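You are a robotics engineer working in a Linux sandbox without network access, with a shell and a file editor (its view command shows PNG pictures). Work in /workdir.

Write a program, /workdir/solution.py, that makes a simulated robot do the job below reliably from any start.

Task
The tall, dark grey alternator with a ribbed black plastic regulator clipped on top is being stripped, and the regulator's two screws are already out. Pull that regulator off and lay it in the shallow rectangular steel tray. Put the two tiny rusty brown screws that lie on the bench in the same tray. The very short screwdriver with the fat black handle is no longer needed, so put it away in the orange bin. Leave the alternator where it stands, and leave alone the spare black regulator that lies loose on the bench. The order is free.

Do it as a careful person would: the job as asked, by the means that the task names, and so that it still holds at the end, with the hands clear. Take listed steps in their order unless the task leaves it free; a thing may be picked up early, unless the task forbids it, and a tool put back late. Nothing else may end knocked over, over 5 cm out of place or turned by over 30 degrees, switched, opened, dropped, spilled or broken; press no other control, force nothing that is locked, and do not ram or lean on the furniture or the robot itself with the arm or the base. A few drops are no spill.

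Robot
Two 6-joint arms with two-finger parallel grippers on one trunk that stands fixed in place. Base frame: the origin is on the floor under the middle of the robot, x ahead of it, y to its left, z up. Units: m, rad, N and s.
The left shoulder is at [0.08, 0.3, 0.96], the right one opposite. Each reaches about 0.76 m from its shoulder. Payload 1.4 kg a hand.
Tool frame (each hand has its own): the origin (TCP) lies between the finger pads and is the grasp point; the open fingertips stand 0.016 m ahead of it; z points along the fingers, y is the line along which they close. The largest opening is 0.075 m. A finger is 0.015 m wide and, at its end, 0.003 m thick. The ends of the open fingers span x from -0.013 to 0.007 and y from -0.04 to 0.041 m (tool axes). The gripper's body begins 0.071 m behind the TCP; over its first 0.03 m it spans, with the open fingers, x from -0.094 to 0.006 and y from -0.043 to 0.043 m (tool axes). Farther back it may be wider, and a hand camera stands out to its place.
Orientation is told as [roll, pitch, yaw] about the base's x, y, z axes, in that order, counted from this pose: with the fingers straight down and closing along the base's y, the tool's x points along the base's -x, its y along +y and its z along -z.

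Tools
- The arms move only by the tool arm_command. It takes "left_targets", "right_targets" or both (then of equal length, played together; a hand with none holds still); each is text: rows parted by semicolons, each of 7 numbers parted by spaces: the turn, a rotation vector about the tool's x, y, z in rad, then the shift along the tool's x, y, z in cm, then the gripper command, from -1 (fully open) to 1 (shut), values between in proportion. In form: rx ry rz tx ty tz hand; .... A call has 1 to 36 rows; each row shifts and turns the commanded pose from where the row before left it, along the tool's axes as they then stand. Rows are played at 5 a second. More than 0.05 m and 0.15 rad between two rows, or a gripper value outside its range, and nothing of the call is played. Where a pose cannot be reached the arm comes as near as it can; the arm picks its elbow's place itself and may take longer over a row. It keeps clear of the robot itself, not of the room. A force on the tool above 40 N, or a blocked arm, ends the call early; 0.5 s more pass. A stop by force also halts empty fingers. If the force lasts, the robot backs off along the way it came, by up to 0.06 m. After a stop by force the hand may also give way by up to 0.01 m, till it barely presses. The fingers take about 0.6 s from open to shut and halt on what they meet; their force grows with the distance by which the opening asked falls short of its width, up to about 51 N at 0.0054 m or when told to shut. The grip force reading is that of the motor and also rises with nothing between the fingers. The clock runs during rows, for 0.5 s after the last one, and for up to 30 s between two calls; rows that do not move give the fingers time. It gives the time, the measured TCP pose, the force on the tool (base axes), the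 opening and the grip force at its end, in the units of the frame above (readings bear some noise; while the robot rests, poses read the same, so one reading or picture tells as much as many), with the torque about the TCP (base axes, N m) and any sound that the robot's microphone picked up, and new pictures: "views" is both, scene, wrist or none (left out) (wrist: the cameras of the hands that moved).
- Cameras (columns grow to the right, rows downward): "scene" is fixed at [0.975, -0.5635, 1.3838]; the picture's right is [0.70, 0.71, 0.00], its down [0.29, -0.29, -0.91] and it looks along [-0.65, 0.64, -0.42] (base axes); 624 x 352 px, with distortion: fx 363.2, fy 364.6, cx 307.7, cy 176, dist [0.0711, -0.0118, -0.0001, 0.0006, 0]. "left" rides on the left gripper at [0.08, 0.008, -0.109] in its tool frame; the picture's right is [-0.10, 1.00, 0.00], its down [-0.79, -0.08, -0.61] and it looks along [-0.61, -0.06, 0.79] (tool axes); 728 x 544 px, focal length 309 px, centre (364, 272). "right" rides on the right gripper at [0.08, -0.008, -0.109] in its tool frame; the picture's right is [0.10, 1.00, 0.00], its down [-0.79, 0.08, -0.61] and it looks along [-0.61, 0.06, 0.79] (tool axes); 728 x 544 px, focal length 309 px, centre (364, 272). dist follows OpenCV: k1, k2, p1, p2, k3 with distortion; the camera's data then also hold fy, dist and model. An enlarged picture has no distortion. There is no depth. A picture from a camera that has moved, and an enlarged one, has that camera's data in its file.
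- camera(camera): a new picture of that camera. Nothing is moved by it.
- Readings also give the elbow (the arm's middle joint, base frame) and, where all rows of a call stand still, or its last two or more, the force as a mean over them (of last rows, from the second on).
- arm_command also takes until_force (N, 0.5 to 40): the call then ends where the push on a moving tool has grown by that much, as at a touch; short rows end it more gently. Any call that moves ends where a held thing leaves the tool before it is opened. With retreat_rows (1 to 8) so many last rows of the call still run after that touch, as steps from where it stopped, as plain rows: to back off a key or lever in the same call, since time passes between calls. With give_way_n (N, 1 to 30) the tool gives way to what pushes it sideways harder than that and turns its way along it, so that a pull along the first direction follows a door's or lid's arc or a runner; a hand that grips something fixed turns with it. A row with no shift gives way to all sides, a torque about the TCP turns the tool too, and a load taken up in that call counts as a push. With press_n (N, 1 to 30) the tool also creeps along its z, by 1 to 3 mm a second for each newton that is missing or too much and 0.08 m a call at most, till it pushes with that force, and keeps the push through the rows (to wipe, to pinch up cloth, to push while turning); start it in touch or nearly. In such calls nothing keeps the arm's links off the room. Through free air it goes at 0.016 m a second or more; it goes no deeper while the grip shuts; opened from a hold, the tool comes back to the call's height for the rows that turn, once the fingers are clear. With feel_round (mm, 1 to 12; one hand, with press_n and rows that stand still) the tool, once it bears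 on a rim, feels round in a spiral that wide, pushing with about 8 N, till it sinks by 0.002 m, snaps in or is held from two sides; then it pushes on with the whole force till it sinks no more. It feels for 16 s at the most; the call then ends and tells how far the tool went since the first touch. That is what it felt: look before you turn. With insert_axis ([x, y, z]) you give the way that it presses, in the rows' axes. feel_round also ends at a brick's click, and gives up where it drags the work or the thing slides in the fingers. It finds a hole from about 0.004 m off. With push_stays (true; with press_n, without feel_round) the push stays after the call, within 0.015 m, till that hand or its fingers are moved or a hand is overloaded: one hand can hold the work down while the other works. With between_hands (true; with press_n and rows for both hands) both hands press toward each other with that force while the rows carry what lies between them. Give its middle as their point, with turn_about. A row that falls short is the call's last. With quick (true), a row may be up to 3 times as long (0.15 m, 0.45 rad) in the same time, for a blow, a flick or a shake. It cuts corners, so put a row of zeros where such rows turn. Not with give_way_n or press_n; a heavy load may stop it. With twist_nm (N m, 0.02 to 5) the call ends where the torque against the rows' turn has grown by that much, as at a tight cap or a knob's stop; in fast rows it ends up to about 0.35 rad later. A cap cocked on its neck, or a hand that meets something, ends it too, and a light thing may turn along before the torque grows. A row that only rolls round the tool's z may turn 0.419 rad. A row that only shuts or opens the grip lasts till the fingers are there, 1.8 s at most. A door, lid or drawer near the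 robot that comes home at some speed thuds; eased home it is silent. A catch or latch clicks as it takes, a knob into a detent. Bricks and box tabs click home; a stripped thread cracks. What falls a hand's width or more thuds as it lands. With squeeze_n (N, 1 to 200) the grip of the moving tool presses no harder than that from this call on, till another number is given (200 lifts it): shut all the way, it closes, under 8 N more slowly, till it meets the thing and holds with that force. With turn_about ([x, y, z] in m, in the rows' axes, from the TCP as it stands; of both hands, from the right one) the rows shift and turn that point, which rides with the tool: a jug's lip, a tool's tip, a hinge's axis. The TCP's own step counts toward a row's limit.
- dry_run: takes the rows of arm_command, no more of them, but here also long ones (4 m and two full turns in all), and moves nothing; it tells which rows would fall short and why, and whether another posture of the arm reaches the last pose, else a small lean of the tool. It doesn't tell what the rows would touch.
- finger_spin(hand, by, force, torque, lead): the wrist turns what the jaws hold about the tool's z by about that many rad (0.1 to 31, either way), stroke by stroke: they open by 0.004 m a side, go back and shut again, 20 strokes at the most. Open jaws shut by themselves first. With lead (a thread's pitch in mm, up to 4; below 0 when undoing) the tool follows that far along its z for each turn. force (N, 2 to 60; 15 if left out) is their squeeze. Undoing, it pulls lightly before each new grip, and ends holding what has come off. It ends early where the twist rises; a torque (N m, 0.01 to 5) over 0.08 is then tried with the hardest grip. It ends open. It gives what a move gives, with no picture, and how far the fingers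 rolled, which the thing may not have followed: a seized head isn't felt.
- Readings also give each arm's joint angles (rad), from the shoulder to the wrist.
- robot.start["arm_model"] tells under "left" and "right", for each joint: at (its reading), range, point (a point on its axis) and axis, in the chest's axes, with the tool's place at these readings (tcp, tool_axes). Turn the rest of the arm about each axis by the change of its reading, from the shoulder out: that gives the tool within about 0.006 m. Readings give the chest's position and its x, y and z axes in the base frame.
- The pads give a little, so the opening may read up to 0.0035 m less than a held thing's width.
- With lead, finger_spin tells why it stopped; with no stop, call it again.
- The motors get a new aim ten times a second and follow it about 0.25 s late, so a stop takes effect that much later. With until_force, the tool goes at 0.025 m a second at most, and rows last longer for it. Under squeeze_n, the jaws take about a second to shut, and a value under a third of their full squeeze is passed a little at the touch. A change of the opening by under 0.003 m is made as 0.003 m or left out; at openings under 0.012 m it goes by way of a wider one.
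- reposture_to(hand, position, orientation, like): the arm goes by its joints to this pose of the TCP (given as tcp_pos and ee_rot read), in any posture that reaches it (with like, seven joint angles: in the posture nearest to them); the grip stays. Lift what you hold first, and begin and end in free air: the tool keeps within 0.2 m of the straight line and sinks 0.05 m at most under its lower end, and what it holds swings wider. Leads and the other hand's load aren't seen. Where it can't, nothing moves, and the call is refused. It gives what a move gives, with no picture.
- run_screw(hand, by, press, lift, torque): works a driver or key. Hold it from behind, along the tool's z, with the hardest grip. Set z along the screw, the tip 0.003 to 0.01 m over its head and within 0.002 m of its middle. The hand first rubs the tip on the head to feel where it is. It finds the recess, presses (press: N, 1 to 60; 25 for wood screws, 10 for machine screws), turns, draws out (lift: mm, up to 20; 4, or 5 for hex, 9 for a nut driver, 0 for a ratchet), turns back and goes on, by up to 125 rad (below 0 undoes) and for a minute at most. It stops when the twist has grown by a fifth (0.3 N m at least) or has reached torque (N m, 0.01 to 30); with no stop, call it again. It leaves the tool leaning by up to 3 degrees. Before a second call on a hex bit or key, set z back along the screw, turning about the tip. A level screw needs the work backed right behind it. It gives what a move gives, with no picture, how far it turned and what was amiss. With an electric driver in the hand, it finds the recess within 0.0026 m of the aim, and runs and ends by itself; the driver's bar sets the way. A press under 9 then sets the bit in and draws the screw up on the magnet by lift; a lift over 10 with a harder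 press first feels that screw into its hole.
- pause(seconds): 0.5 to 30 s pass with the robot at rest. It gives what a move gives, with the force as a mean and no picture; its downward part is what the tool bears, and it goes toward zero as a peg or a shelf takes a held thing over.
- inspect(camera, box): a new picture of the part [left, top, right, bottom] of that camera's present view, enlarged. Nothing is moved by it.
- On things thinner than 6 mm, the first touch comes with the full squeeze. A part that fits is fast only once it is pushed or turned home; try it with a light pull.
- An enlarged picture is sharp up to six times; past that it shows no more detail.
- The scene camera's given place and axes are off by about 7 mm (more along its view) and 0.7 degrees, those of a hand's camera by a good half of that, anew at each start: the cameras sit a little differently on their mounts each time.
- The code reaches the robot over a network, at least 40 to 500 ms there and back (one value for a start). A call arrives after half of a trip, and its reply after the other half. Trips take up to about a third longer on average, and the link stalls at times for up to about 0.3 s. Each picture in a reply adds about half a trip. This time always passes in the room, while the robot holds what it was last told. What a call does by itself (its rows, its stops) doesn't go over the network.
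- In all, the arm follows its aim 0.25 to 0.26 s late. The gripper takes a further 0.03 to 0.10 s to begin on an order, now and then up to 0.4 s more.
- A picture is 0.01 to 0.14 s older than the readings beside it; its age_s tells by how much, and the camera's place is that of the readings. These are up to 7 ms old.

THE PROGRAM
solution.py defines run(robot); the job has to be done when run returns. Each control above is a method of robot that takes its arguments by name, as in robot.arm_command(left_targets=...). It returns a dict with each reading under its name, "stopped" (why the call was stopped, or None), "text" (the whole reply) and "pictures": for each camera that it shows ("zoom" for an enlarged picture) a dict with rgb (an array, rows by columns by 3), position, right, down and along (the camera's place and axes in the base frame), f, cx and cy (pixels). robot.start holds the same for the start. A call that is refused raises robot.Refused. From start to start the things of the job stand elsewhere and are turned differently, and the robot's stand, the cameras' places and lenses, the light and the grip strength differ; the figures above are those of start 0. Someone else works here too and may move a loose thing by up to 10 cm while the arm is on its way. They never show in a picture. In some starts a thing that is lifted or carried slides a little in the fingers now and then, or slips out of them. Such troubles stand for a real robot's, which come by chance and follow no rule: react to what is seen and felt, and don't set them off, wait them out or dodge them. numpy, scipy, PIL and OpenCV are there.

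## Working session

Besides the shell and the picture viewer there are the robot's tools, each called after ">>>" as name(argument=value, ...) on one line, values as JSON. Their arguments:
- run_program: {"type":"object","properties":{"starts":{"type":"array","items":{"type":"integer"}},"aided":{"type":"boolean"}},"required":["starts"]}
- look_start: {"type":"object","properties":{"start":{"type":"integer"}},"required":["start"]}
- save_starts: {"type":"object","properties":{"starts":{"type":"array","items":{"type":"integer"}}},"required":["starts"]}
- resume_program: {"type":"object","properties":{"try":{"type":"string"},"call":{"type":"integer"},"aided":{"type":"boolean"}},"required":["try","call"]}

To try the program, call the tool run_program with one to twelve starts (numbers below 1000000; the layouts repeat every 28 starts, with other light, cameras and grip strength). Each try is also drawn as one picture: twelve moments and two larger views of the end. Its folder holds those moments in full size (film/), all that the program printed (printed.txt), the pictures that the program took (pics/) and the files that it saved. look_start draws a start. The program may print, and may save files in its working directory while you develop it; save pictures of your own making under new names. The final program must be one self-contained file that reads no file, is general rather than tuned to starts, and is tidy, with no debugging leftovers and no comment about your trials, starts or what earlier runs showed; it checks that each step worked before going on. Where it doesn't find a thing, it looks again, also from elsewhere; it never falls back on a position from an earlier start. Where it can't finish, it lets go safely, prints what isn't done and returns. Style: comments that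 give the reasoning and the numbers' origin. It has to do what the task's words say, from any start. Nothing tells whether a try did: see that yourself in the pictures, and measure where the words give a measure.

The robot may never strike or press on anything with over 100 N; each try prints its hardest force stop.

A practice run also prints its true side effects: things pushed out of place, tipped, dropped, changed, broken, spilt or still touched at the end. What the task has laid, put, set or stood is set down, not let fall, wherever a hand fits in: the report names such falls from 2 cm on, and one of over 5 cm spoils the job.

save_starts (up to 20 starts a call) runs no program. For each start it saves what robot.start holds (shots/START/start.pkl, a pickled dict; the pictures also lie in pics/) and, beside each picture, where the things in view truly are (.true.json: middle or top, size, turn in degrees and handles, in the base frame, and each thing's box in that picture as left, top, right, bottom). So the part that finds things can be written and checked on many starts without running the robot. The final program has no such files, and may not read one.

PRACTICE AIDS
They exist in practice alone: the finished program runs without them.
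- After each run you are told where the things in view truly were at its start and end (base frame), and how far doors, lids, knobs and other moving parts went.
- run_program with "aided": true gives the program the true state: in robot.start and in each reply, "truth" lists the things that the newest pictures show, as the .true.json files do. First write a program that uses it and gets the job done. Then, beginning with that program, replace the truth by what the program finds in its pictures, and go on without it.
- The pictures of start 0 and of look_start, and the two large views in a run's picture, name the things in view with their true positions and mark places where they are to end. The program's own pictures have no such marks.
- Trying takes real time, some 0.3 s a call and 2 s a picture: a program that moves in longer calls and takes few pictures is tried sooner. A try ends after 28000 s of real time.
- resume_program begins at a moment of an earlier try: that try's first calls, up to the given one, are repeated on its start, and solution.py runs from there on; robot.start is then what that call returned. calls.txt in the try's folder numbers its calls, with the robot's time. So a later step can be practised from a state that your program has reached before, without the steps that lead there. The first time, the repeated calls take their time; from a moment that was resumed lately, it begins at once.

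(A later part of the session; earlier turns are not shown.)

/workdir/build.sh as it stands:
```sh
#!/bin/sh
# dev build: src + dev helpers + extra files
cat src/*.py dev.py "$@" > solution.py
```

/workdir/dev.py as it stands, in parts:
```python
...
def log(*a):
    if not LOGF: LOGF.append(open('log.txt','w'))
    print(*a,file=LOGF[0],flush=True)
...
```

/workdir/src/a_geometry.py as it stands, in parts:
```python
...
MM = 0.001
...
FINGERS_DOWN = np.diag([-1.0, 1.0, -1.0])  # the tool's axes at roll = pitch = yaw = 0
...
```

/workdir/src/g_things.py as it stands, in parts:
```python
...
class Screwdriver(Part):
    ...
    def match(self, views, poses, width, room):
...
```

```bash
cd /workdir; grep -H -e TROUBLE -e STOPPED runs/057_start*/log.txt | cut -c1-150; grep -n -v -e 'find orange' -e 'find steel' runs/057_start123/log.txt | sed -n 1,110p | cut -c1-150
```

```text
runs/057_start119/log.txt:TROUBLE the fingers met something at the regulator on the alternator
runs/057_start119/log.txt:TROUBLE the fingers met something at the regulator on the alternator
runs/057_start123/log.txt:TROUBLE the fingers shut to 0.0 mm at the screw
runs/057_start123/log.txt:TROUBLE the screw was not found
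runs/057_start123/log.txt:TROUBLE the screw was not found
runs/057_start123/log.txt:TROUBLE the screw was not found
runs/057_start123/log.txt:TROUBLE the screw was not found
runs/057_start123/log.txt:TROUBLE the screw was not found
runs/057_start123/log.txt:TROUBLE the screw was not found
1:calibrated 855 0.41
2:bench 0.8768
5:  find regulator on the alternator 14 0.23 [ 533   30 1019] [11  0  0] | 0.07 [ 692 -290 1015] [-26   0   0] | 0.06 [ 757  266 1017] [171   0   0]
6:  find screwdriver 14 0.61 [576 235 893] [0 0 0] | 0.24 [579 401 893] [137   0   0] | 0.07 [ 491 -273  893] [92  0  0]
7:  find screw 14 0.83 [470 -52 885] [0 0 0] | 0.78 [472 -52 881] [0 0 0] | 0.74 [ 456 -141  881] [0 0 0]
8:  find screw 14 0.74 [ 456 -141  881] [0 0 0] | 0.70 [ 453 -141  885] [0 0 0] | 0.37 [427 228 881] [0 0 0]
9:== screw
10:STATE 18 advance screw
11:  stance right (array([451.8, -85. , 988.2,  61.1,  20. ,   0. ]), 'room 75.9')
12:  route 28
13:   step right [451.8 -85.  988.2  61.1  20.    0. ] [-0.5 -4.9  3.2] 75.0 [-1.  -1.1 -0.1]
14:   look01 right
15:  stance right (array([437.8, -71.5, 988.2,  31.1,  20. ,   0. ]), 'room 80.5')
16:  route 5
17:   step right [437.8 -71.5 988.2  31.1  20.    0. ] [ 0.9 -1.3 -5.2] 75.0 [-4.1 -4.4 -2.8]
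18:   look02 right
19:  stance right (array([432.4, -52.8, 988.2,   1.1,  20. ,   0. ]), 'room 56.2')
20:  route 5
21:   step right [432.4 -52.8 988.2   1.1  20.    0. ] [ 0.4 -2.   3.2] 75.0 [-1.3 -1.8 -1.8]
22:   look03 right
24:  find screw 3 1.30 [466 -53 885] [0 0 0] | 1.18 [468 -51 881] [0 0 0] | 0.19 [599 -75 881] [0 0 0]
25:  stance right (array([468.7, -51.3, 879.1,  31.3,  27. ,   0. ]), 'room 10.2')
26:  stance right (array([468.7, -51.3, 879.1,  31.3,  27. ,   0. ]), 'room 10.2')
27:  route 10
28:   step right [453.2 -60.8 914.7  31.3  27.    0. ] [-1.7  0.2 -4.5] 24.6 [ 0.8  1.4 -0.3]
29:   look04 right
32:   zoom05 right
33:  find screw 1 1.31 [468 -52 885] [0 0 0] | 1.29 [472 -49 881] [0 0 0] | 0.23 [526 -62 881] [0 0 0]
34:   sideways 0.3
35:   creep [  5.5   2.5 -12. ] [ 2.1  1.4 -4.4] [-3.9 -0.8  1.2]
36:   creep [ 4.3  1.7 -6. ] [ 3.4  1.7 -3.2] [-0.3  0.3  0.1]
37:   creep [ 2.3  0.9 -2.8] [ 5.2  2.4 -5.5] [-6.4 -2.8  0.6]
38:   creep [ 1.5  0.4 -2.4] [ 6.4  2.7 -7.7] [-5.7 -2.7  2.3]
39:   creep [ 1.4  0.4 -2.4] [ 7.7  3.  -9. ] [-5.8 -3.3  1.8]
40:   creep [ 1.3  0.4 -2.3] [ 8.8  3.4 -8.9] [-6.6 -4.3  2.2]
41:  grip 0.0 [-5.2 -3.5  3.1]
42:   step right [453.3 -61.  914.7  31.3  27.    0. ] [ 1.2  2.  -2.9] 24.9 [ 2.4  1.2 -0.1]
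43:TROUBLE the fingers shut to 0.0 mm at the screw
44:== screw
45:STATE 37 advance screw
46:  stance right (array([448.1, -86.2, 988.2,  61.3,  20. ,   0. ]), 'room 77.8')
47:  route 10
48:   step right [448.1 -86.2 988.2  61.3  20.    0. ] [-2.6  1.2  4. ] 24.9 [-0.1 -0.7 -0.1]
49:   look06 right
50:  stance right (array([434. , -72.7, 988.2,  31.3,  20. ,   0. ]), 'room 83.0')
51:  route 5
52:   step right [434.  -72.7 988.2  31.3  20.    0. ] [ 0.3 -2.  -3.9] 75.0 [2.7 1.6 0.3]
53:   look07 right
54:  stance right (array([428.5, -54.1, 988.2,   1.3,  20. ,   0. ]), 'room 60.0')
55:  route 5
56:   step right [428.5 -54.1 988.2   1.3  20.    0. ] [-0.2 -1.2  4. ] 75.0 [2.5 0.1 0.6]
57:   look08 right
59:  find screw 3 0.26 [595   1 885] [0 0 0] | 0.25 [601   3 881] [0 0 0] | 0.21 [597 -74 881] [0 0 0]
60:  stance right (array([ 453.5, -123.2,  988.2,   -8.3,   20. ,    0. ]), 'room 61.8')
61:  route 9
62:   step right [ 453.5 -123.2  988.2   -8.3   20.     0. ] [-1.2  2.  -3.6] 75.0 [-2.  -0.3 -2.2]
63:   look09 right
64:  stance right (array([ 464.3, -139.1,  991.1,   21.7,   15. ,    0. ]), 'room 52.6')
65:  route 5
66:   step right [ 464.3 -139.1  991.1   21.7   15.     0. ] [-0.1  0.6  3.6] 75.0 [-11.4  -3.6  -6. ]
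67:   look10 right
68:  stance right (array([ 467.4, -158.1,  988.2,   51.7,   20. ,    0. ]), 'room 45.7')
69:  route 5
70:   step right [ 467.4 -158.1  988.2   51.7   20.     0. ] [-0.1  0.5 -4.8] 75.0 [8.9 2.9 3.8]
71:   look11 right
74:  find screw 3 0.24 [598 -82 885] [0 0 0] | 0.24 [632 -80 885] [0 0 0] | 0.20 [638 -79 881] [0 0 0]
75:  route 23
76:   step right [ 346.7 -305.3 1074.2   -0.3   21.6    1.3] [ 3.6  3.  -0.9] 75.0 [4.3 0.8 3.6]
77:  find screw 14 0.45 [641 237 881] [0 0 0] | 0.37 [630 -78 885] [0 0 0] | 0.33 [633 -77 881] [0 0 0]
78:  stance left (array([576.2, 284.4, 995.5, -36.2,  35. ,   0. ]), 'room 82.1')
79:  route 26
80:   step left [576.2 284.4 995.5 -36.2  35.    0. ] [-0.3 -2.9  4.5] 75.0 [-12.1  -1.8  -6.1]
81:   look12 left
82:  stance left (array([ 571.4,  244.6, 1002. ,   -6.2,   30. ,    0. ]), 'room 89.8')
83:  route 6
84:   step left [ 571.4  244.6 1002.    -6.2   30.     0. ] [1.1 1.9 6.5] 75.0 [-8.8  1.8 -4.2]
85:   look13 left
86:  stance left (array([576.3, 208.5, 965.1,  23.8,  40. ,   0. ]), 'room 23.1')
87:  route 8
88:   step left [576.3 208.5 965.1  23.8  40.    0. ] [ 0.6  1.8 -0.3] 75.0 [ 0.3 -0.3  0.2]
89:   look14 left
90:  find screw 3 0.30 [587  77 885] [0 0 0] | 0.23 [566  77 885] [0 0 0] | 0.22 [647 245 881] [0 0 0]
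91:  route 29
92:   step left [ 345.9  296.8 1066.9    1.4   18.4   -0.7] [ 0.7 -0.8 -4.5] 75.0 [ 0.3 -1.6 -2. ]
93:  stance right (array([ 576.1, -110.7,  974.9,   31.3,   35. ,    0. ]), 'room 36.0')
94:  route 33
95:   step right [ 576.1 -110.7  974.9   31.3   35.     0. ] [ 0.7 -4.3  3.4] 75.0 [-11.9  -5.2  -6.5]
96:   look15 right
97:  stance right (array([ 571.2, -100.9,  974.9,   21.3,   35. ,    0. ]), 'room 23.9')
98:  route 3
99:   step right [ 571.2 -100.9  974.9   21.3   35.     0. ] [ 1.7 -2.9 -2.3] 75.0 [ 2.8  0.2 -0.6]
100:   look16 right
101:  stance right (array([551.2, -93.7, 999.5,  11.3,  35. ,   0. ]), 'room 24.2')
102:  route 5
103:   step right [551.2 -93.7 999.5  11.3  35.    0. ] [  0.2  -1.9 -10.9] 75.0 [ 1.9  0.1 -2.2]
104:   look17 right
106:  find screw 3 0.38 [598 -81 885] [0 0 0] | 0.37 [ 666 -197  885] [0 0 0] | 0.32 [ 673 -199  881] [0 0 0]
107:  stance right (array([ 476.3, -243.6,  991.1,  -24.2,   15. ,    0. ]), 'room 45.0')
108:  route 19
109:   step right [ 476.3 -243.6  991.1  -24.2   15.     0. ] [ 1.3  2.6 -5. ] 75.0 [7.8 2.  2.7]
110:   look18 right
111:  stance right (array([ 474.9, -263. ,  991.1,   15.8,   15. ,    0. ]), 'room 45.0')
112:  route 6
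113:   step right [ 474.9 -263.   991.1   15.8   15.     0. ] [ 1.3  1.9 -3.7] 75.0 [-0.1  0.6  0.1]
114:   look19 right
115:  stance right (array([ 479.1, -271.9,  991.1,   35.8,   15. ,    0. ]), 'room 45.0')
116:  route 4
117:   step right [ 479.1 -271.9  991.1   35.8   15.     0. ] [-0.7 -0.1  3.1] 75.0 [-6.9  0.1 -3.7]
118:   look20 right
121:  find screw 3 0.58 [ 531 -395  885] [0 0 0] | 0.57 [ 534 -397  881] [0 0 0] | 0.36 [ 548 -400  885] [0 0 0]
```

```bash
cd /workdir && cat sv.py; python sv.py 057 3 0.6 123:03 123:04 123:05 123:06 120:04 120:05; sed -n 24,45p runs/057_start120/log.txt | cut -c1-130; sed -n 28,38p runs/057_start123/calls.txt | cut -c1-260
```

```text
# sv.py run cols scale names... : montage of saved views
exec(open('load.py').read())
ims=[]
for n in sys.argv[4:]:
    st,n=n.split(':') if ':' in n else ('*',n);run=glob.glob('runs/%s_start%s'%(sys.argv[1],st))[0]
    f=glob.glob(f'{run}/[lz]oo[km]{n}.pkl')[0];v=unpack(pickle.load(open(f,'rb')))
    im=draw(v,[],None,gamma=.75);im=cv2.resize(im,(728,544));cv2.putText(im,f[9:-4],(5,25),0,.9,(0,255,255),2);ims.append(im)
mont(ims,int(sys.argv[2]),'v/a.png',float(sys.argv[3]))
  find screw 3 1.32 [466 -51 886] [0 0 0] | 1.30 [468 -50 882] [0 0 0] | 0.16 [598 -14 886] [0 0 0]
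  stance right (array([468.7, -49.3, 880.3,  31.5,  27. ,   0. ]), 'room 10.2')
  stance right (array([468.7, -49.3, 880.3,  31.5,  27. ,   0. ]), 'room 10.2')
  route 10
   step right [453.2 -58.8 916.   31.5  27.    0. ] [-1.1  3.  -5.2] 24.1 [2.  3.5 0.7]
   look04 right
  find steel tray 1 0.74 [ 557 -127  899] [0 0 0] | 0.74 [ 557 -127  899] [0 0 0] | 0.23 [ 529 -128  899] [0 0 0]
  find orange bin 1 0.21 [699 -65 946] [4 0 0]
   zoom05 right
  find screw 1 1.30 [470 -49 882] [0 0 0] | 1.28 [466 -52 886] [0 0 0] | 0.19 [513 -50 882] [0 0 0]
   sideways 0.7
   creep [  4.6   0.6 -12.7] [ 1.3 -0.4 -5.1] [-2.3 -0.6 -0.1]
   creep [ 3.2  0.4 -7. ] [ 2.2 -0.3 -3.4] [-2.3  0.   1.1]
   creep [ 1.   0.9 -1.2] [ 2.7  0.5 -3.3] [-3.  -1.7  0.1]
   creep [ 0.9  0.9 -1.1] [ 3.7  1.1 -4.2] [-4.4 -2.5  1.4]
   creep [ 1.   0.9 -0.7] [ 4.4  1.7 -5. ] [-5.1 -1.9  0.7]
   creep [ 1.   0.8 -0.6] [ 5.2  2.6 -5.6] [-6.  -2.7  2. ]
   creep [ 1.   0.8 -0.6] [ 6.1  3.3 -6.1] [-5.5 -2.1  1.7]
  grip 8.8 [-3.8 -3.2  1.4]
   lift [ -2.4  -1.  -10.2] 8.8 [-1.3 -1.3 -1.5]
STATE 37 picked screw right
  stance right (array([ 517. , -142.8,  884. ,    0.5,   27.9,    0. ]), 'room 13.9')
28 78.1 s inspect
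29 80.1 s arm_command
30 81.0 s arm_command
31 82.0 s arm_command
32 82.8 s arm_command
33 83.6 s arm_command
34 84.3 s arm_command
35 85.7 s arm_command
36 87.7 s arm_command
37 89.5 s arm_command
38 91.4 s arm_command
```

View /workdir/v/a.png

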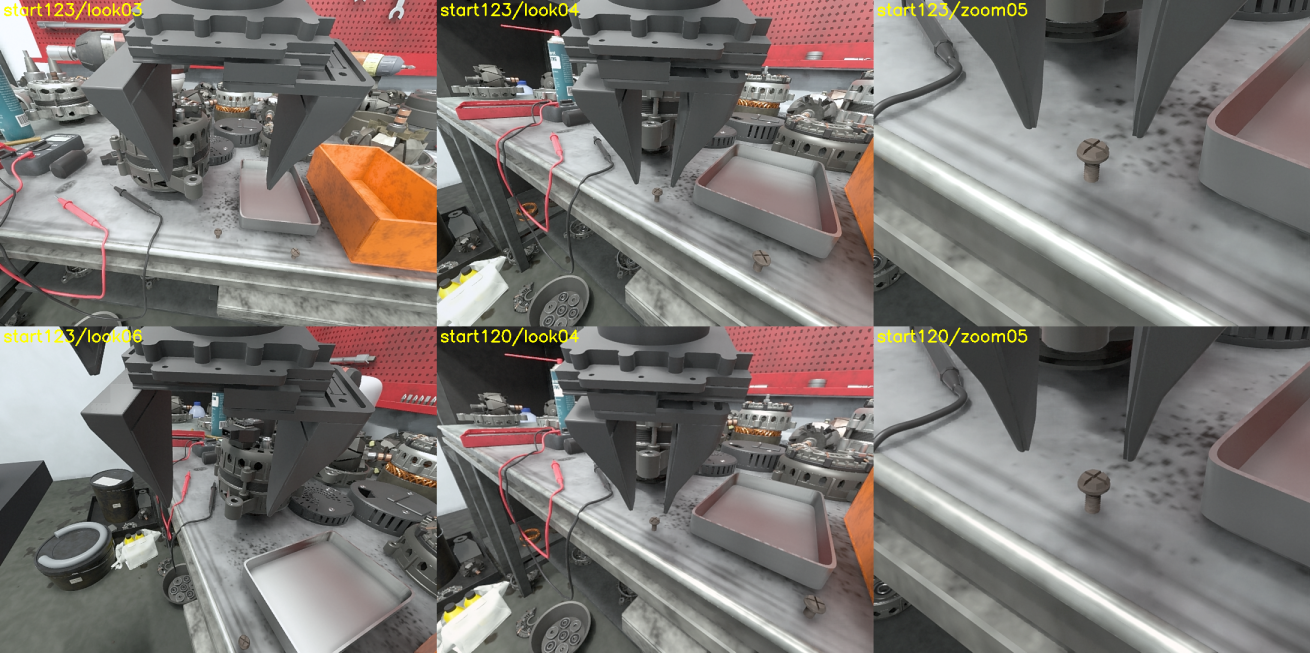

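```bash
cd /workdir; grep -h -B3 'grip [0-9]\.[0-9] ' runs/05[67]_start*/log.txt | grep -e grip -e creep | awk '/creep/{p=$0} /grip/{print p, $0}' | cut -c1-130
cat > exp_shut.py <<'EOF'

# dev: resume just before a shut; res.txt = "squeeze sink [then-squeeze]"
def run(robot):
    L=open('/workdir/res.txt').read().strip().split('\n');open('/workdir/res.txt','w').write('\n'.join(L[1:]));a=L[0].split();print(a)
    def pic(n):
        p=robot.inspect(camera='right',box=[250,230,490,410])['pictures']['zoom'];cv2.imwrite('p%d.png'%n,p['rgb'][...,::-1])
    pic(0)
    R=Rotation.from_euler("xyz", robot.start["right_ee_rot"]).as_matrix() @ FINGERS_DOWN
    d=100*R.T@np.array([0,0,-float(a[1])*MM])
    rows='0 0 0 %.4f %.4f %.4f 1'%tuple(d)+'; 0 0 0 0 0 0 1'*3
    r=robot.arm_command(right_targets=rows,views='none',squeeze_n=float(a[0]));print(r['clock'],r['right_opening'],r['right_grip_force'],r['right_ft_force'],r['stopped'],r['text'][-200:] if 'heard' in r['text'] or 'sound' in r['text'] else '')
    pic(1)
    if len(a)>2:
        r=robot.arm_command(right_targets='0 0 0 0 0 0 1; 0 0 0 0 0 0 1',views='none',squeeze_n=float(a[2]));print(r['clock'],r['right_opening'],r['right_grip_force'])
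        pic(2)
EOF
./build.sh exp_shut.py; printf '30 5\n30 0\n6 5 30\n6 0 30\n' > res.txt
```

```text
   creep [ 2.7  0.9 -1. ] [ 9.   4.2 -3.2] [-5.  -1.5  3.3]   grip 8.5 [1.2 1.7 2.4]
   creep [-1.3  0.3 -1.7] [-8.4 -2.5 -9. ] [3.2 0.8 1.6]   grip 8.6 [-1.1 -1.4  3.8]
   creep [-0.7  0.2 -0.9] [-2.6 -1.1 -8.9] [2.9 2.  5.7]   grip 8.8 [1.9 0.6 6.1]
   creep [-0.5 -0.1 -1. ] [ 3.1  0.2 -4.3] [-6.8 -3.5 -0.9]   grip 8.8 [0.  0.2 1.8]
   creep [ 0.6  0.9 -0.4] [ 4.  -0.  -3.1] [-6.8 -3.9 -1.9]   grip 8.8 [-6.2 -4.   0.1]
   creep [-0.  -0.6 -2.7] [-1.6 -2.1 -9. ] [2.2 2.1 5.7]   grip 8.7 [-1.1  1.6  7.5]
   creep [-0.3 -0.3 -2.9] [-1.5 -0.1 -8.9] [1.  2.1 6.9]   grip 8.6 [2.9 3.4 8.8]
   creep [-0.8  0.3 -1.3] [-3.5 -1.9 -9. ] [3.4 1.6 4.5]   grip 8.9 [-0.4 -0.4  4.7]
   creep [-2.2 -1.2 -1.9] [-6.3 -5.1 -9.1] [3.1 2.1 3.3]   grip 8.9 [-1.5 -1.4  3.5]
   creep [ 0.7 -0.9 -0.2] [ 3.9 -0.4 -2. ] [-5.8 -2.5  0.2]   grip 9.0 [4.4 3.5 0.7]
   creep [-0.3 -0.4 -0.5] [ 4.1 -0.3 -2.4] [-5.9 -2.2 -0.4]   grip 8.6 [-2.8 -1.1  1.6]
   creep [-0.   0.6  0.3] [-1.1  0.8 -2.7] [4.8 1.1 2.6]   grip 8.6 [5.6 1.4 4.2]
   creep [0.4 0.4 0.5] [ 3.4  0.  -0.3] [-5.1 -3.9  0.1]   grip 8.6 [-0.2 -0.3  0.8]
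   creep [ 1.   0.8 -0.6] [ 6.1  3.3 -6.1] [-5.5 -2.1  1.7]   grip 8.8 [-3.8 -3.2  1.4]
   creep [-1.2  0.1 -2.2] [-8.2 -2.1 -9.2] [ 4.   1.3 -0.3]   grip 8.5 [-1.9 -2.   2.9]
   creep [-0.3 -0.6 -0.9] [ 4.4  1.3 -2.6] [-3.7 -1.6  0.4]   grip 9.0 [-3.3 -1.1  1.4]
   creep [-1.2 -0.9 -0.9] [-1.9 -1.6 -8.8] [2.9 2.  4.5]   grip 8.5 [0.8 1.8 4.2]
   creep [ 0.2 -0.3 -1.8] [ 1.5 -0.5 -8.9] [-4.2 -1.2  4.3]   grip 8.7 [-2.5  0.1  5.4]
   creep [ 1.3  0.4 -2.3] [ 8.8  3.4 -8.9] [-6.6 -4.3  2.2]   grip 0.0 [-5.2 -3.5  3.1]
   creep [-0.6  0.3 -3.8] [-1.2  1.1 -9. ] [ 3.  -0.1  4.9]   grip 8.7 [-1.6  0.3  6.2]
   creep [-0.5 -0.4 -0.7] [-1.1 -2.6 -6.1] [2.3 0.4 3.8]   grip 8.7 [1.  1.9 5.5]
   creep [-3.1 -0.2 -1.2] [-8.4 -4.6 -8.6] [1.6 0.5 4.1]   grip 8.7 [-2.7 -0.8  4. ]
   creep [-0.8 -0.8 -0.7] [-0.7 -2.9 -8. ] [4.3 4.  4.3]   grip 8.5 [-6.1 -1.6  2.8]
   creep [-2.7 -0.7 -1.7] [-6.1 -5.6 -9.1] [3.9 2.3 3. ]   grip 8.8 [2.6 1.8 2.9]
   creep [ 0.1 -0.2 -0.9] [ 4.9 -0.  -1.1] [-4.8 -1.4 -0.2]   grip 8.7 [-1.   0.7  1.6]
```

>>> resume_program(try="057_start123", call=34)

```text
start 123: the program ran to its end; ended at 86 s after 3 calls; force stops 0; side effects: none; picture: runs/058_start123/film.png
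truly, at the start (base frame, m): worn regulator middle [0.548, 0.036, 1.022], turned -78.0 degrees; steel parts tray top [0.56, -0.125, 0.883], turned 0.0 degrees; regulator screw middle [0.454, -0.138, 0.886], turned -144.0 degrees; steel parts tray middle [0.56, -0.125, 0.891], turned 0.0 degrees; regulator screw middle [0.47, -0.05, 0.886], turned -90.0 degrees; stubby screwdriver middle [0.595, 0.237, 0.896], turned -90.0 degrees; orange parts bin middle [0.54, -0.25, 0.915], turned 0.0 degrees; red test lead middle [0.451, 0.185, 0.831]; red tool tin middle [0.521, 0.413, 0.892], turned -19.0 degrees; cross bit middle [0.513, 0.424, 0.89], turned -105.0 degrees; black test lead middle [0.451, 0.154, 0.806]; red test probe middle [0.484, 0.151, 0.885], turned -22.0 degrees; multimeter dial middle [0.603, 0.312, 0.915], turned to 0.0 degrees (shut -100.0, open 100.0); digital multimeter middle [0.612, 0.313, 0.901], turned -86.0 degrees; red tin lid middle [0.541, 0.469, 0.892], turned to 180.0 degrees (shut 0.0, open 180.0); black test probe middle [0.519, 0.089, 0.885], turned -26.0 degrees
truly, at the end (base frame, m): worn regulator middle [0.548, 0.036, 1.022], turned -78.0 degrees; steel parts tray top [0.56, -0.125, 0.883], turned 0.0 degrees; regulator screw middle [0.454, -0.138, 0.886], turned -144.0 degrees; steel parts tray middle [0.56, -0.125, 0.891], turned 0.0 degrees; regulator screw middle [0.451, -0.058, 0.886], turned -33.0 degrees; stubby screwdriver middle [0.595, 0.237, 0.896], turned -90.0 degrees; orange parts bin middle [0.54, -0.25, 0.915], turned 0.0 degrees; black test probe middle [0.519, 0.089, 0.885], turned -26.0 degrees; dirty alternator middle [0.575, 0.042, 0.956], turned -78.0 degrees; red test probe middle [0.484, 0.151,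 0.885], turned -22.0 degrees; vented cover middle [0.689, -0.005, 0.891], turned -82.0 degrees; black test lead middle [0.451, 0.154, 0.806]; red test lead middle [0.451, 0.185, 0.831]; small nut middle [0.704, 0.06, 0.882], turned -90.0 degrees; small bench drawer middle [0.594, -0.225, 0.753], slid to 0.0 (shut 0.0, open 0.32); spare regulator middle [0.637, 0.166, 0.894], turned -138.0 degrees
truly, parts that move: multimeter dial turns from -100 (shut) to 100 (open) degrees: 0 at the start, 0 to 0 on the way, 0 at the end; red tin lid turns from 0 (shut) to 180 (open) degrees: 180 at the start, 180 to 180 on the way, 180 at the end; small bench drawer slides from 0 (shut) to 320 (open) mm: 0 at the start, 0 to 0 on the way, 0 at the end
['30', '5']
85.8 0.0 20.3 [-7.5, -3.7, 2.5] None
```

```bash
cd /workdir && python -c "
import cv2,numpy as np
a=[cv2.imread('runs/058_start123/p%d.png'%i) for i in (0,1)];cv2.imwrite('v/a.png',np.hstack(a))"
```

```text
(no output)
```

View /workdir/v/a.png

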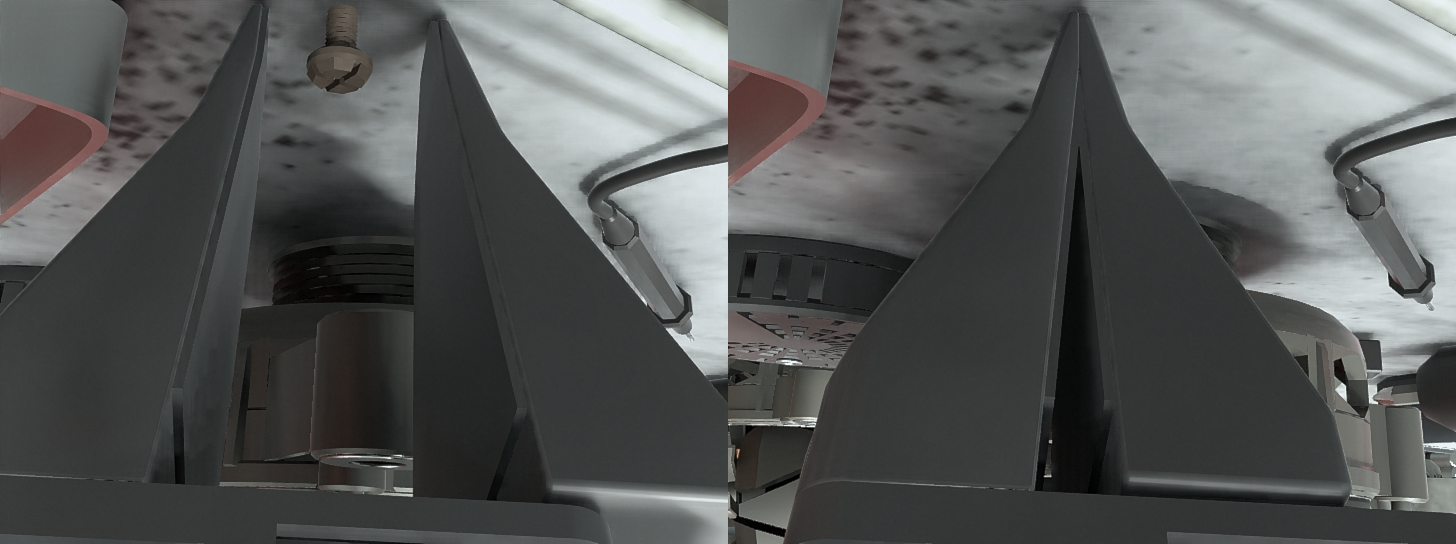

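>>> resume_program(try="057_start123", call=34)

```text
start 123: the program ran to its end; ended at 87 s after 3 calls; force stops 0; side effects: alternator screw on the floor; alternator screw was dropped, not set down; regulator screw was let fall 6 cm into its place; picture: runs/059_start123/film.png
truly, at the start (base frame, m): worn regulator middle [0.548, 0.036, 1.022], turned -78.0 degrees; steel parts tray top [0.56, -0.125, 0.883], turned 0.0 degrees; regulator screw middle [0.454, -0.138, 0.886], turned -144.0 degrees; steel parts tray middle [0.56, -0.125, 0.891], turned 0.0 degrees; regulator screw middle [0.47, -0.05, 0.886], turned -90.0 degrees; stubby screwdriver middle [0.595, 0.237, 0.896], turned -90.0 degrees; orange parts bin middle [0.54, -0.25, 0.915], turned 0.0 degrees; red test lead middle [0.451, 0.185, 0.831]; red tool tin middle [0.521, 0.413, 0.892], turned -19.0 degrees; cross bit middle [0.513, 0.424, 0.89], turned -105.0 degrees; black test lead middle [0.451, 0.154, 0.806]; red test probe middle [0.484, 0.151, 0.885], turned -22.0 degrees; multimeter dial middle [0.603, 0.312, 0.915], turned to 0.0 degrees (shut -100.0, open 100.0); digital multimeter middle [0.612, 0.313, 0.901], turned -86.0 degrees; red tin lid middle [0.541, 0.469, 0.892], turned to 180.0 degrees (shut 0.0, open 180.0); black test probe middle [0.519, 0.089, 0.885], turned -26.0 degrees
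truly, at the end (base frame, m): worn regulator middle [0.548, 0.036, 1.022], turned -78.0 degrees; steel parts tray top [0.56, -0.125, 0.883], turned 0.0 degrees; regulator screw middle [0.454, -0.138, 0.886], turned -144.0 degrees; steel parts tray middle [0.56, -0.125, 0.891], turned 0.0 degrees; stubby screwdriver middle [0.595, 0.237, 0.896], turned -90.0 degrees; orange parts bin middle [0.54, -0.25, 0.915], turned 0.0 degrees; black test probe middle [0.519, 0.089, 0.885], turned -26.0 degrees; dirty alternator middle [0.575, 0.042, 0.956], turned -78.0 degrees; red test probe middle [0.484, 0.151, 0.885], turned -22.0 degrees; vented cover middle [0.689, -0.005, 0.891], turned -82.0 degrees; black test lead middle [0.451, 0.154, 0.806]; red test lead middle [0.451, 0.185, 0.831]; small bench drawer middle [0.594, -0.225, 0.753], slid to 0.0 (shut 0.0, open 0.32); spare regulator middle [0.637, 0.166, 0.894], turned -138.0 degrees; cross bit middle [0.513, 0.41, 0.89], turned -103.0 degrees; cross bit middle [0.513, 0.424, 0.89], turned -105.0 degrees
truly, parts that move: multimeter dial turns from -100 (shut) to 100 (open) degrees: 0 at the start, 0 to 0 on the way, 0 at the end; red tin lid turns from 0 (shut) to 180 (open) degrees: 180 at the start, 180 to 180 on the way, 180 at the end; small bench drawer slides from 0 (shut) to 320 (open) mm: 0 at the start, 0 to 0 on the way, 0 at the end
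['30', '0']
86.7 0.0 22.2 [-2.3, -1.0, 2.0] None 1809]
right joints allow a turn about the tool's z of: [2.094, -2.094]
chest position: [-0.0002, 0.0001, 0.9599]
chest axes: [[1.0, 0.0, 0.0], [0.0, 1.0, 0.0], [0.0, 0.0, 1.0]]
heard: thud, thud, thud
```

>>> resume_program(try="057_start123", call=34)

```text
start 123: the program ran to its end; ended at 87 s after 5 calls; force stops 0; side effects: alternator screw on the floor; picture: runs/060_start123/film.png
truly, at the start (base frame, m): worn regulator middle [0.548, 0.036, 1.022], turned -78.0 degrees; steel parts tray top [0.56, -0.125, 0.883], turned 0.0 degrees; regulator screw middle [0.454, -0.138, 0.886], turned -144.0 degrees; steel parts tray middle [0.56, -0.125, 0.891], turned 0.0 degrees; regulator screw middle [0.47, -0.05, 0.886], turned -90.0 degrees; stubby screwdriver middle [0.595, 0.237, 0.896], turned -90.0 degrees; orange parts bin middle [0.54, -0.25, 0.915], turned 0.0 degrees; red test lead middle [0.451, 0.185, 0.831]; red tool tin middle [0.521, 0.413, 0.892], turned -19.0 degrees; cross bit middle [0.513, 0.424, 0.89], turned -105.0 degrees; black test lead middle [0.451, 0.154, 0.806]; red test probe middle [0.484, 0.151, 0.885], turned -22.0 degrees; multimeter dial middle [0.603, 0.312, 0.915], turned to 0.0 degrees (shut -100.0, open 100.0); digital multimeter middle [0.612, 0.313, 0.901], turned -86.0 degrees; red tin lid middle [0.541, 0.469, 0.892], turned to 180.0 degrees (shut 0.0, open 180.0); black test probe middle [0.519, 0.089, 0.885], turned -26.0 degrees
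truly, at the end (base frame, m): worn regulator middle [0.548, 0.036, 1.022], turned -78.0 degrees; steel parts tray top [0.56, -0.125, 0.883], turned 0.0 degrees; regulator screw middle [0.454, -0.138, 0.886], turned -144.0 degrees; steel parts tray middle [0.56, -0.125, 0.891], turned 0.0 degrees; stubby screwdriver middle [0.595, 0.237, 0.896], turned -90.0 degrees; orange parts bin middle [0.54, -0.25, 0.915], turned 0.0 degrees; black test probe middle [0.519, 0.089, 0.885], turned -26.0 degrees; dirty alternator middle [0.575, 0.042, 0.956], turned -78.0 degrees; red test probe middle [0.484, 0.151, 0.885], turned -22.0 degrees; vented cover middle [0.689, -0.005, 0.891], turned -82.0 degrees; black test lead middle [0.451, 0.154, 0.806]; red test lead middle [0.451, 0.185, 0.831]; small bench drawer middle [0.594, -0.225, 0.753], slid to 0.0 (shut 0.0, open 0.32); spare regulator middle [0.637, 0.166, 0.894], turned -138.0 degrees; cross bit middle [0.513, 0.41, 0.89], turned -103.0 degrees; cross bit middle [0.513, 0.424, 0.89], turned -105.0 degrees
truly, parts that move: multimeter dial turns from -100 (shut) to 100 (open) degrees: 0 at the start, 0 to 0 on the way, 0 at the end; red tin lid turns from 0 (shut) to 180 (open) degrees: 180 at the start, 180 to 180 on the way, 180 at the end; small bench drawer slides from 0 (shut) to 320 (open) mm: 0 at the start, 0 to 0 on the way, 0 at the end
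['6', '5', '30']
85.8 0.003 1.4 [-8.3, -5.0, 1.9] None 
86.9 0.0 40.8
```

```bash
cd /workdir && cat > exp_shut.py <<'EOF'

# dev: resume just before a shut; res.txt = "squeeze sink back [then-squeeze]"
def run(robot):
    L=open('/workdir/res.txt').read().strip().split('\n');open('/workdir/res.txt','w').write('\n'.join(L[1:]));a=L[0].split();print(a)
    s=robot.camera(camera='scene')['pictures']['scene'];q=np.array([s['right'],s['down'],s['along']])@(np.array([.47,-.05,.893])-s['position']);u,v=q[:2]/q[2]*s['f']+(s['cx'],s['cy'])
    def pic(n):
        p=robot.inspect(camera='right',box=[270,180,470,330])['pictures']['zoom'];cv2.imwrite('p%d.png'%n,p['rgb'][::-1,::-1,::-1])
        p=robot.inspect(camera='scene',box=[int(u-32),int(v-18),int(u+32),int(v+18)])['pictures']['zoom'];cv2.imwrite('s%d.png'%n,p['rgb'][...,::-1])
    pic(0)
    R=Rotation.from_euler("xyz", robot.start["right_ee_rot"]).as_matrix() @ FINGERS_DOWN
    d=100*R.T@np.array([0,0,-float(a[1])*MM])+[float(a[2])/10,0,0]
    r=robot.arm_command(right_targets='0 0 0 %.4f %.4f %.4f 0.6; 0 0 0 0 0 0 0.6'%tuple(d),views='none');print(np.array(r['right_tcp_pos'])-robot.start['right_tcp_pos'],r['right_opening'],r['right_ft_force'])
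    pic(1)
    r=robot.arm_command(right_targets='0 0 0 0 0 0 1'+'; 0 0 0 0 0 0 1'*3,views='none',squeeze_n=float(a[0]));print(r['clock'],r['right_opening'],r['right_grip_force'],r['right_ft_force'],r['stopped'])
    pic(2)
EOF
./build.sh exp_shut.py; printf '4 0 0\n' > res.txt
cat > mp.py <<'EOF'
import cv2,numpy as np,sys,glob
d=glob.glob('runs/%s_*'%sys.argv[1])[0]
rows=[np.hstack([cv2.resize(cv2.imread(f),(500,h)) for f in sorted(glob.glob(d+'/%s[0-9].png'%k))]) for k,h in (('p',375),('s',281))]
cv2.imwrite('v/a.png',np.vstack(rows))
EOF
```

```text
(no output)
```

>>> resume_program(try="057_start123", call=34)

```text
start 123: the program ran to its end; ended at 88 s after 9 calls; force stops 0; side effects: alternator screw is still touched; picture: runs/061_start123/film.png
truly, at the start (base frame, m): worn regulator middle [0.548, 0.036, 1.022], turned -78.0 degrees; steel parts tray top [0.56, -0.125, 0.883], turned 0.0 degrees; regulator screw middle [0.454, -0.138, 0.886], turned -144.0 degrees; steel parts tray middle [0.56, -0.125, 0.891], turned 0.0 degrees; regulator screw middle [0.47, -0.05, 0.886], turned -90.0 degrees; stubby screwdriver middle [0.595, 0.237, 0.896], turned -90.0 degrees; orange parts bin middle [0.54, -0.25, 0.915], turned 0.0 degrees; red test lead middle [0.451, 0.185, 0.831]; red tool tin middle [0.521, 0.413, 0.892], turned -19.0 degrees; cross bit middle [0.513, 0.424, 0.89], turned -105.0 degrees; black test lead middle [0.451, 0.154, 0.806]; red test probe middle [0.484, 0.151, 0.885], turned -22.0 degrees; multimeter dial middle [0.603, 0.312, 0.915], turned to 0.0 degrees (shut -100.0, open 100.0); digital multimeter middle [0.612, 0.313, 0.901], turned -86.0 degrees; red tin lid middle [0.541, 0.469, 0.892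], turned to 180.0 degrees (shut 0.0, open 180.0); black test probe middle [0.519, 0.089, 0.885], turned -26.0 degrees
truly, at the end (base frame, m): worn regulator middle [0.548, 0.036, 1.022], turned -78.0 degrees; steel parts tray top [0.56, -0.125, 0.883], turned 0.0 degrees; regulator screw middle [0.454, -0.138, 0.886], turned -144.0 degrees; steel parts tray middle [0.56, -0.125, 0.891], turned 0.0 degrees; regulator screw middle [0.471, -0.048, 0.886], turned -89.0 degrees; stubby screwdriver middle [0.595, 0.237, 0.896], turned -90.0 degrees; orange parts bin middle [0.54, -0.25, 0.915], turned 0.0 degrees; black test probe middle [0.519, 0.089, 0.885], turned -26.0 degrees; dirty alternator middle [0.575, 0.042, 0.956], turned -78.0 degrees; red test probe middle [0.484, 0.151, 0.885], turned -22.0 degrees; vented cover middle [0.689, -0.005, 0.891], turned -82.0 degrees; black test lead middle [0.451, 0.154, 0.806]; red test lead middle [0.451, 0.185, 0.831]; small bench drawer middle [0.594, -0.225, 0.753], slid to 0.0 (shut 0.0, open 0.32); spare regulator middle [0.637, 0.166, 0.894], turned -138.0 degrees; cross bit middle [0.513, 0.41, 0.89], turned -103.0 degrees
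truly, parts that move: multimeter dial turns from -100 (shut) to 100 (open) degrees: 0 at the start, 0 to 0 on the way, 0 at the end; red tin lid turns from 0 (shut) to 180 (open) degrees: 180 at the start, 180 to 180 on the way, 180 at the end; small bench drawer slides from 0 (shut) to 320 (open) mm: 0 at the start, 0 to 0 on the way, 0 at the end
['4', '0', '0']
[ 0.  0. -0.] 0.0156 [-5.0, -2.5, 1.7]
87.9 0.0087 34.6 [-4.7, -2.1, 0.3] None
```

```bash
cd /workdir && python mp.py 061
```

```text
(no output)
```

View /workdir/v/a.png

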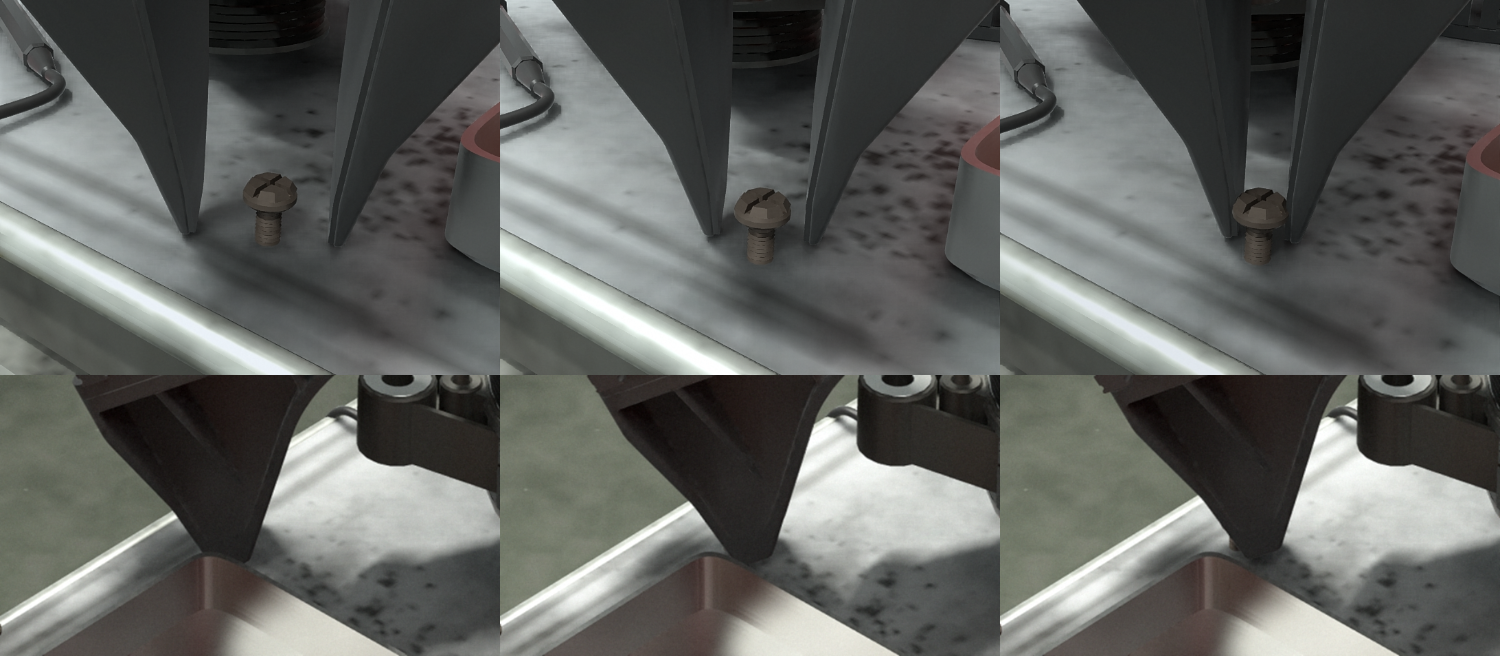

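```bash
cd /workdir && cat > t51.py <<'EOF'
import glob,re,pickle,cv2,numpy as np,sys
ims=[]
for d in sorted(sum((glob.glob('runs/%s_start*'%r) for r in sys.argv[1:]),[])):
    L=open(d+'/log.txt').read().split('\n')
    for i,l in enumerate(L):
        m=re.match(r'  grip (\d+\.\d)',l)
        if m and 2<float(m[1])<13:
            cr=[x for x in L[:i] if 'creep' in x][-1];st=[x for x in L[:i] if 'stance' in x][-1]
            lean=re.findall(r'-?\d+\.?\d*',st)[4];miss=re.findall(r'-?\d+\.?\d*',cr)[:6]
            n=next((x.split()[0] for x in L[i:] if x.startswith('   look')),None)
            if not n: continue
            v=pickle.load(open(d+'/'+n+'.pkl','rb'));im=v['rgb'][::-1,::-1,::-1]
            c=im[544-285:544-215,728-405:728-335]
            c=cv2.resize((255*(c/255.)**.6).astype(np.uint8),(175,175),interpolation=cv2.INTER_CUBIC)
            cv2.putText(c,'%s l%s'%(d[-3:],lean),(2,12),0,.42,(0,255,255),1);cv2.putText(c,'m%s,%s L%s'%(miss[0],miss[2],miss[3]),(2,170),0,.42,(0,0,255),1);ims.append(c)
while len(ims)%8: ims.append(0*ims[0])
cv2.imwrite('v/a.png',np.vstack([np.hstack(ims[i:i+8]) for i in range(0,len(ims),8)]))
EOF
python t51.py 056 057
```

```text
(no output)
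```

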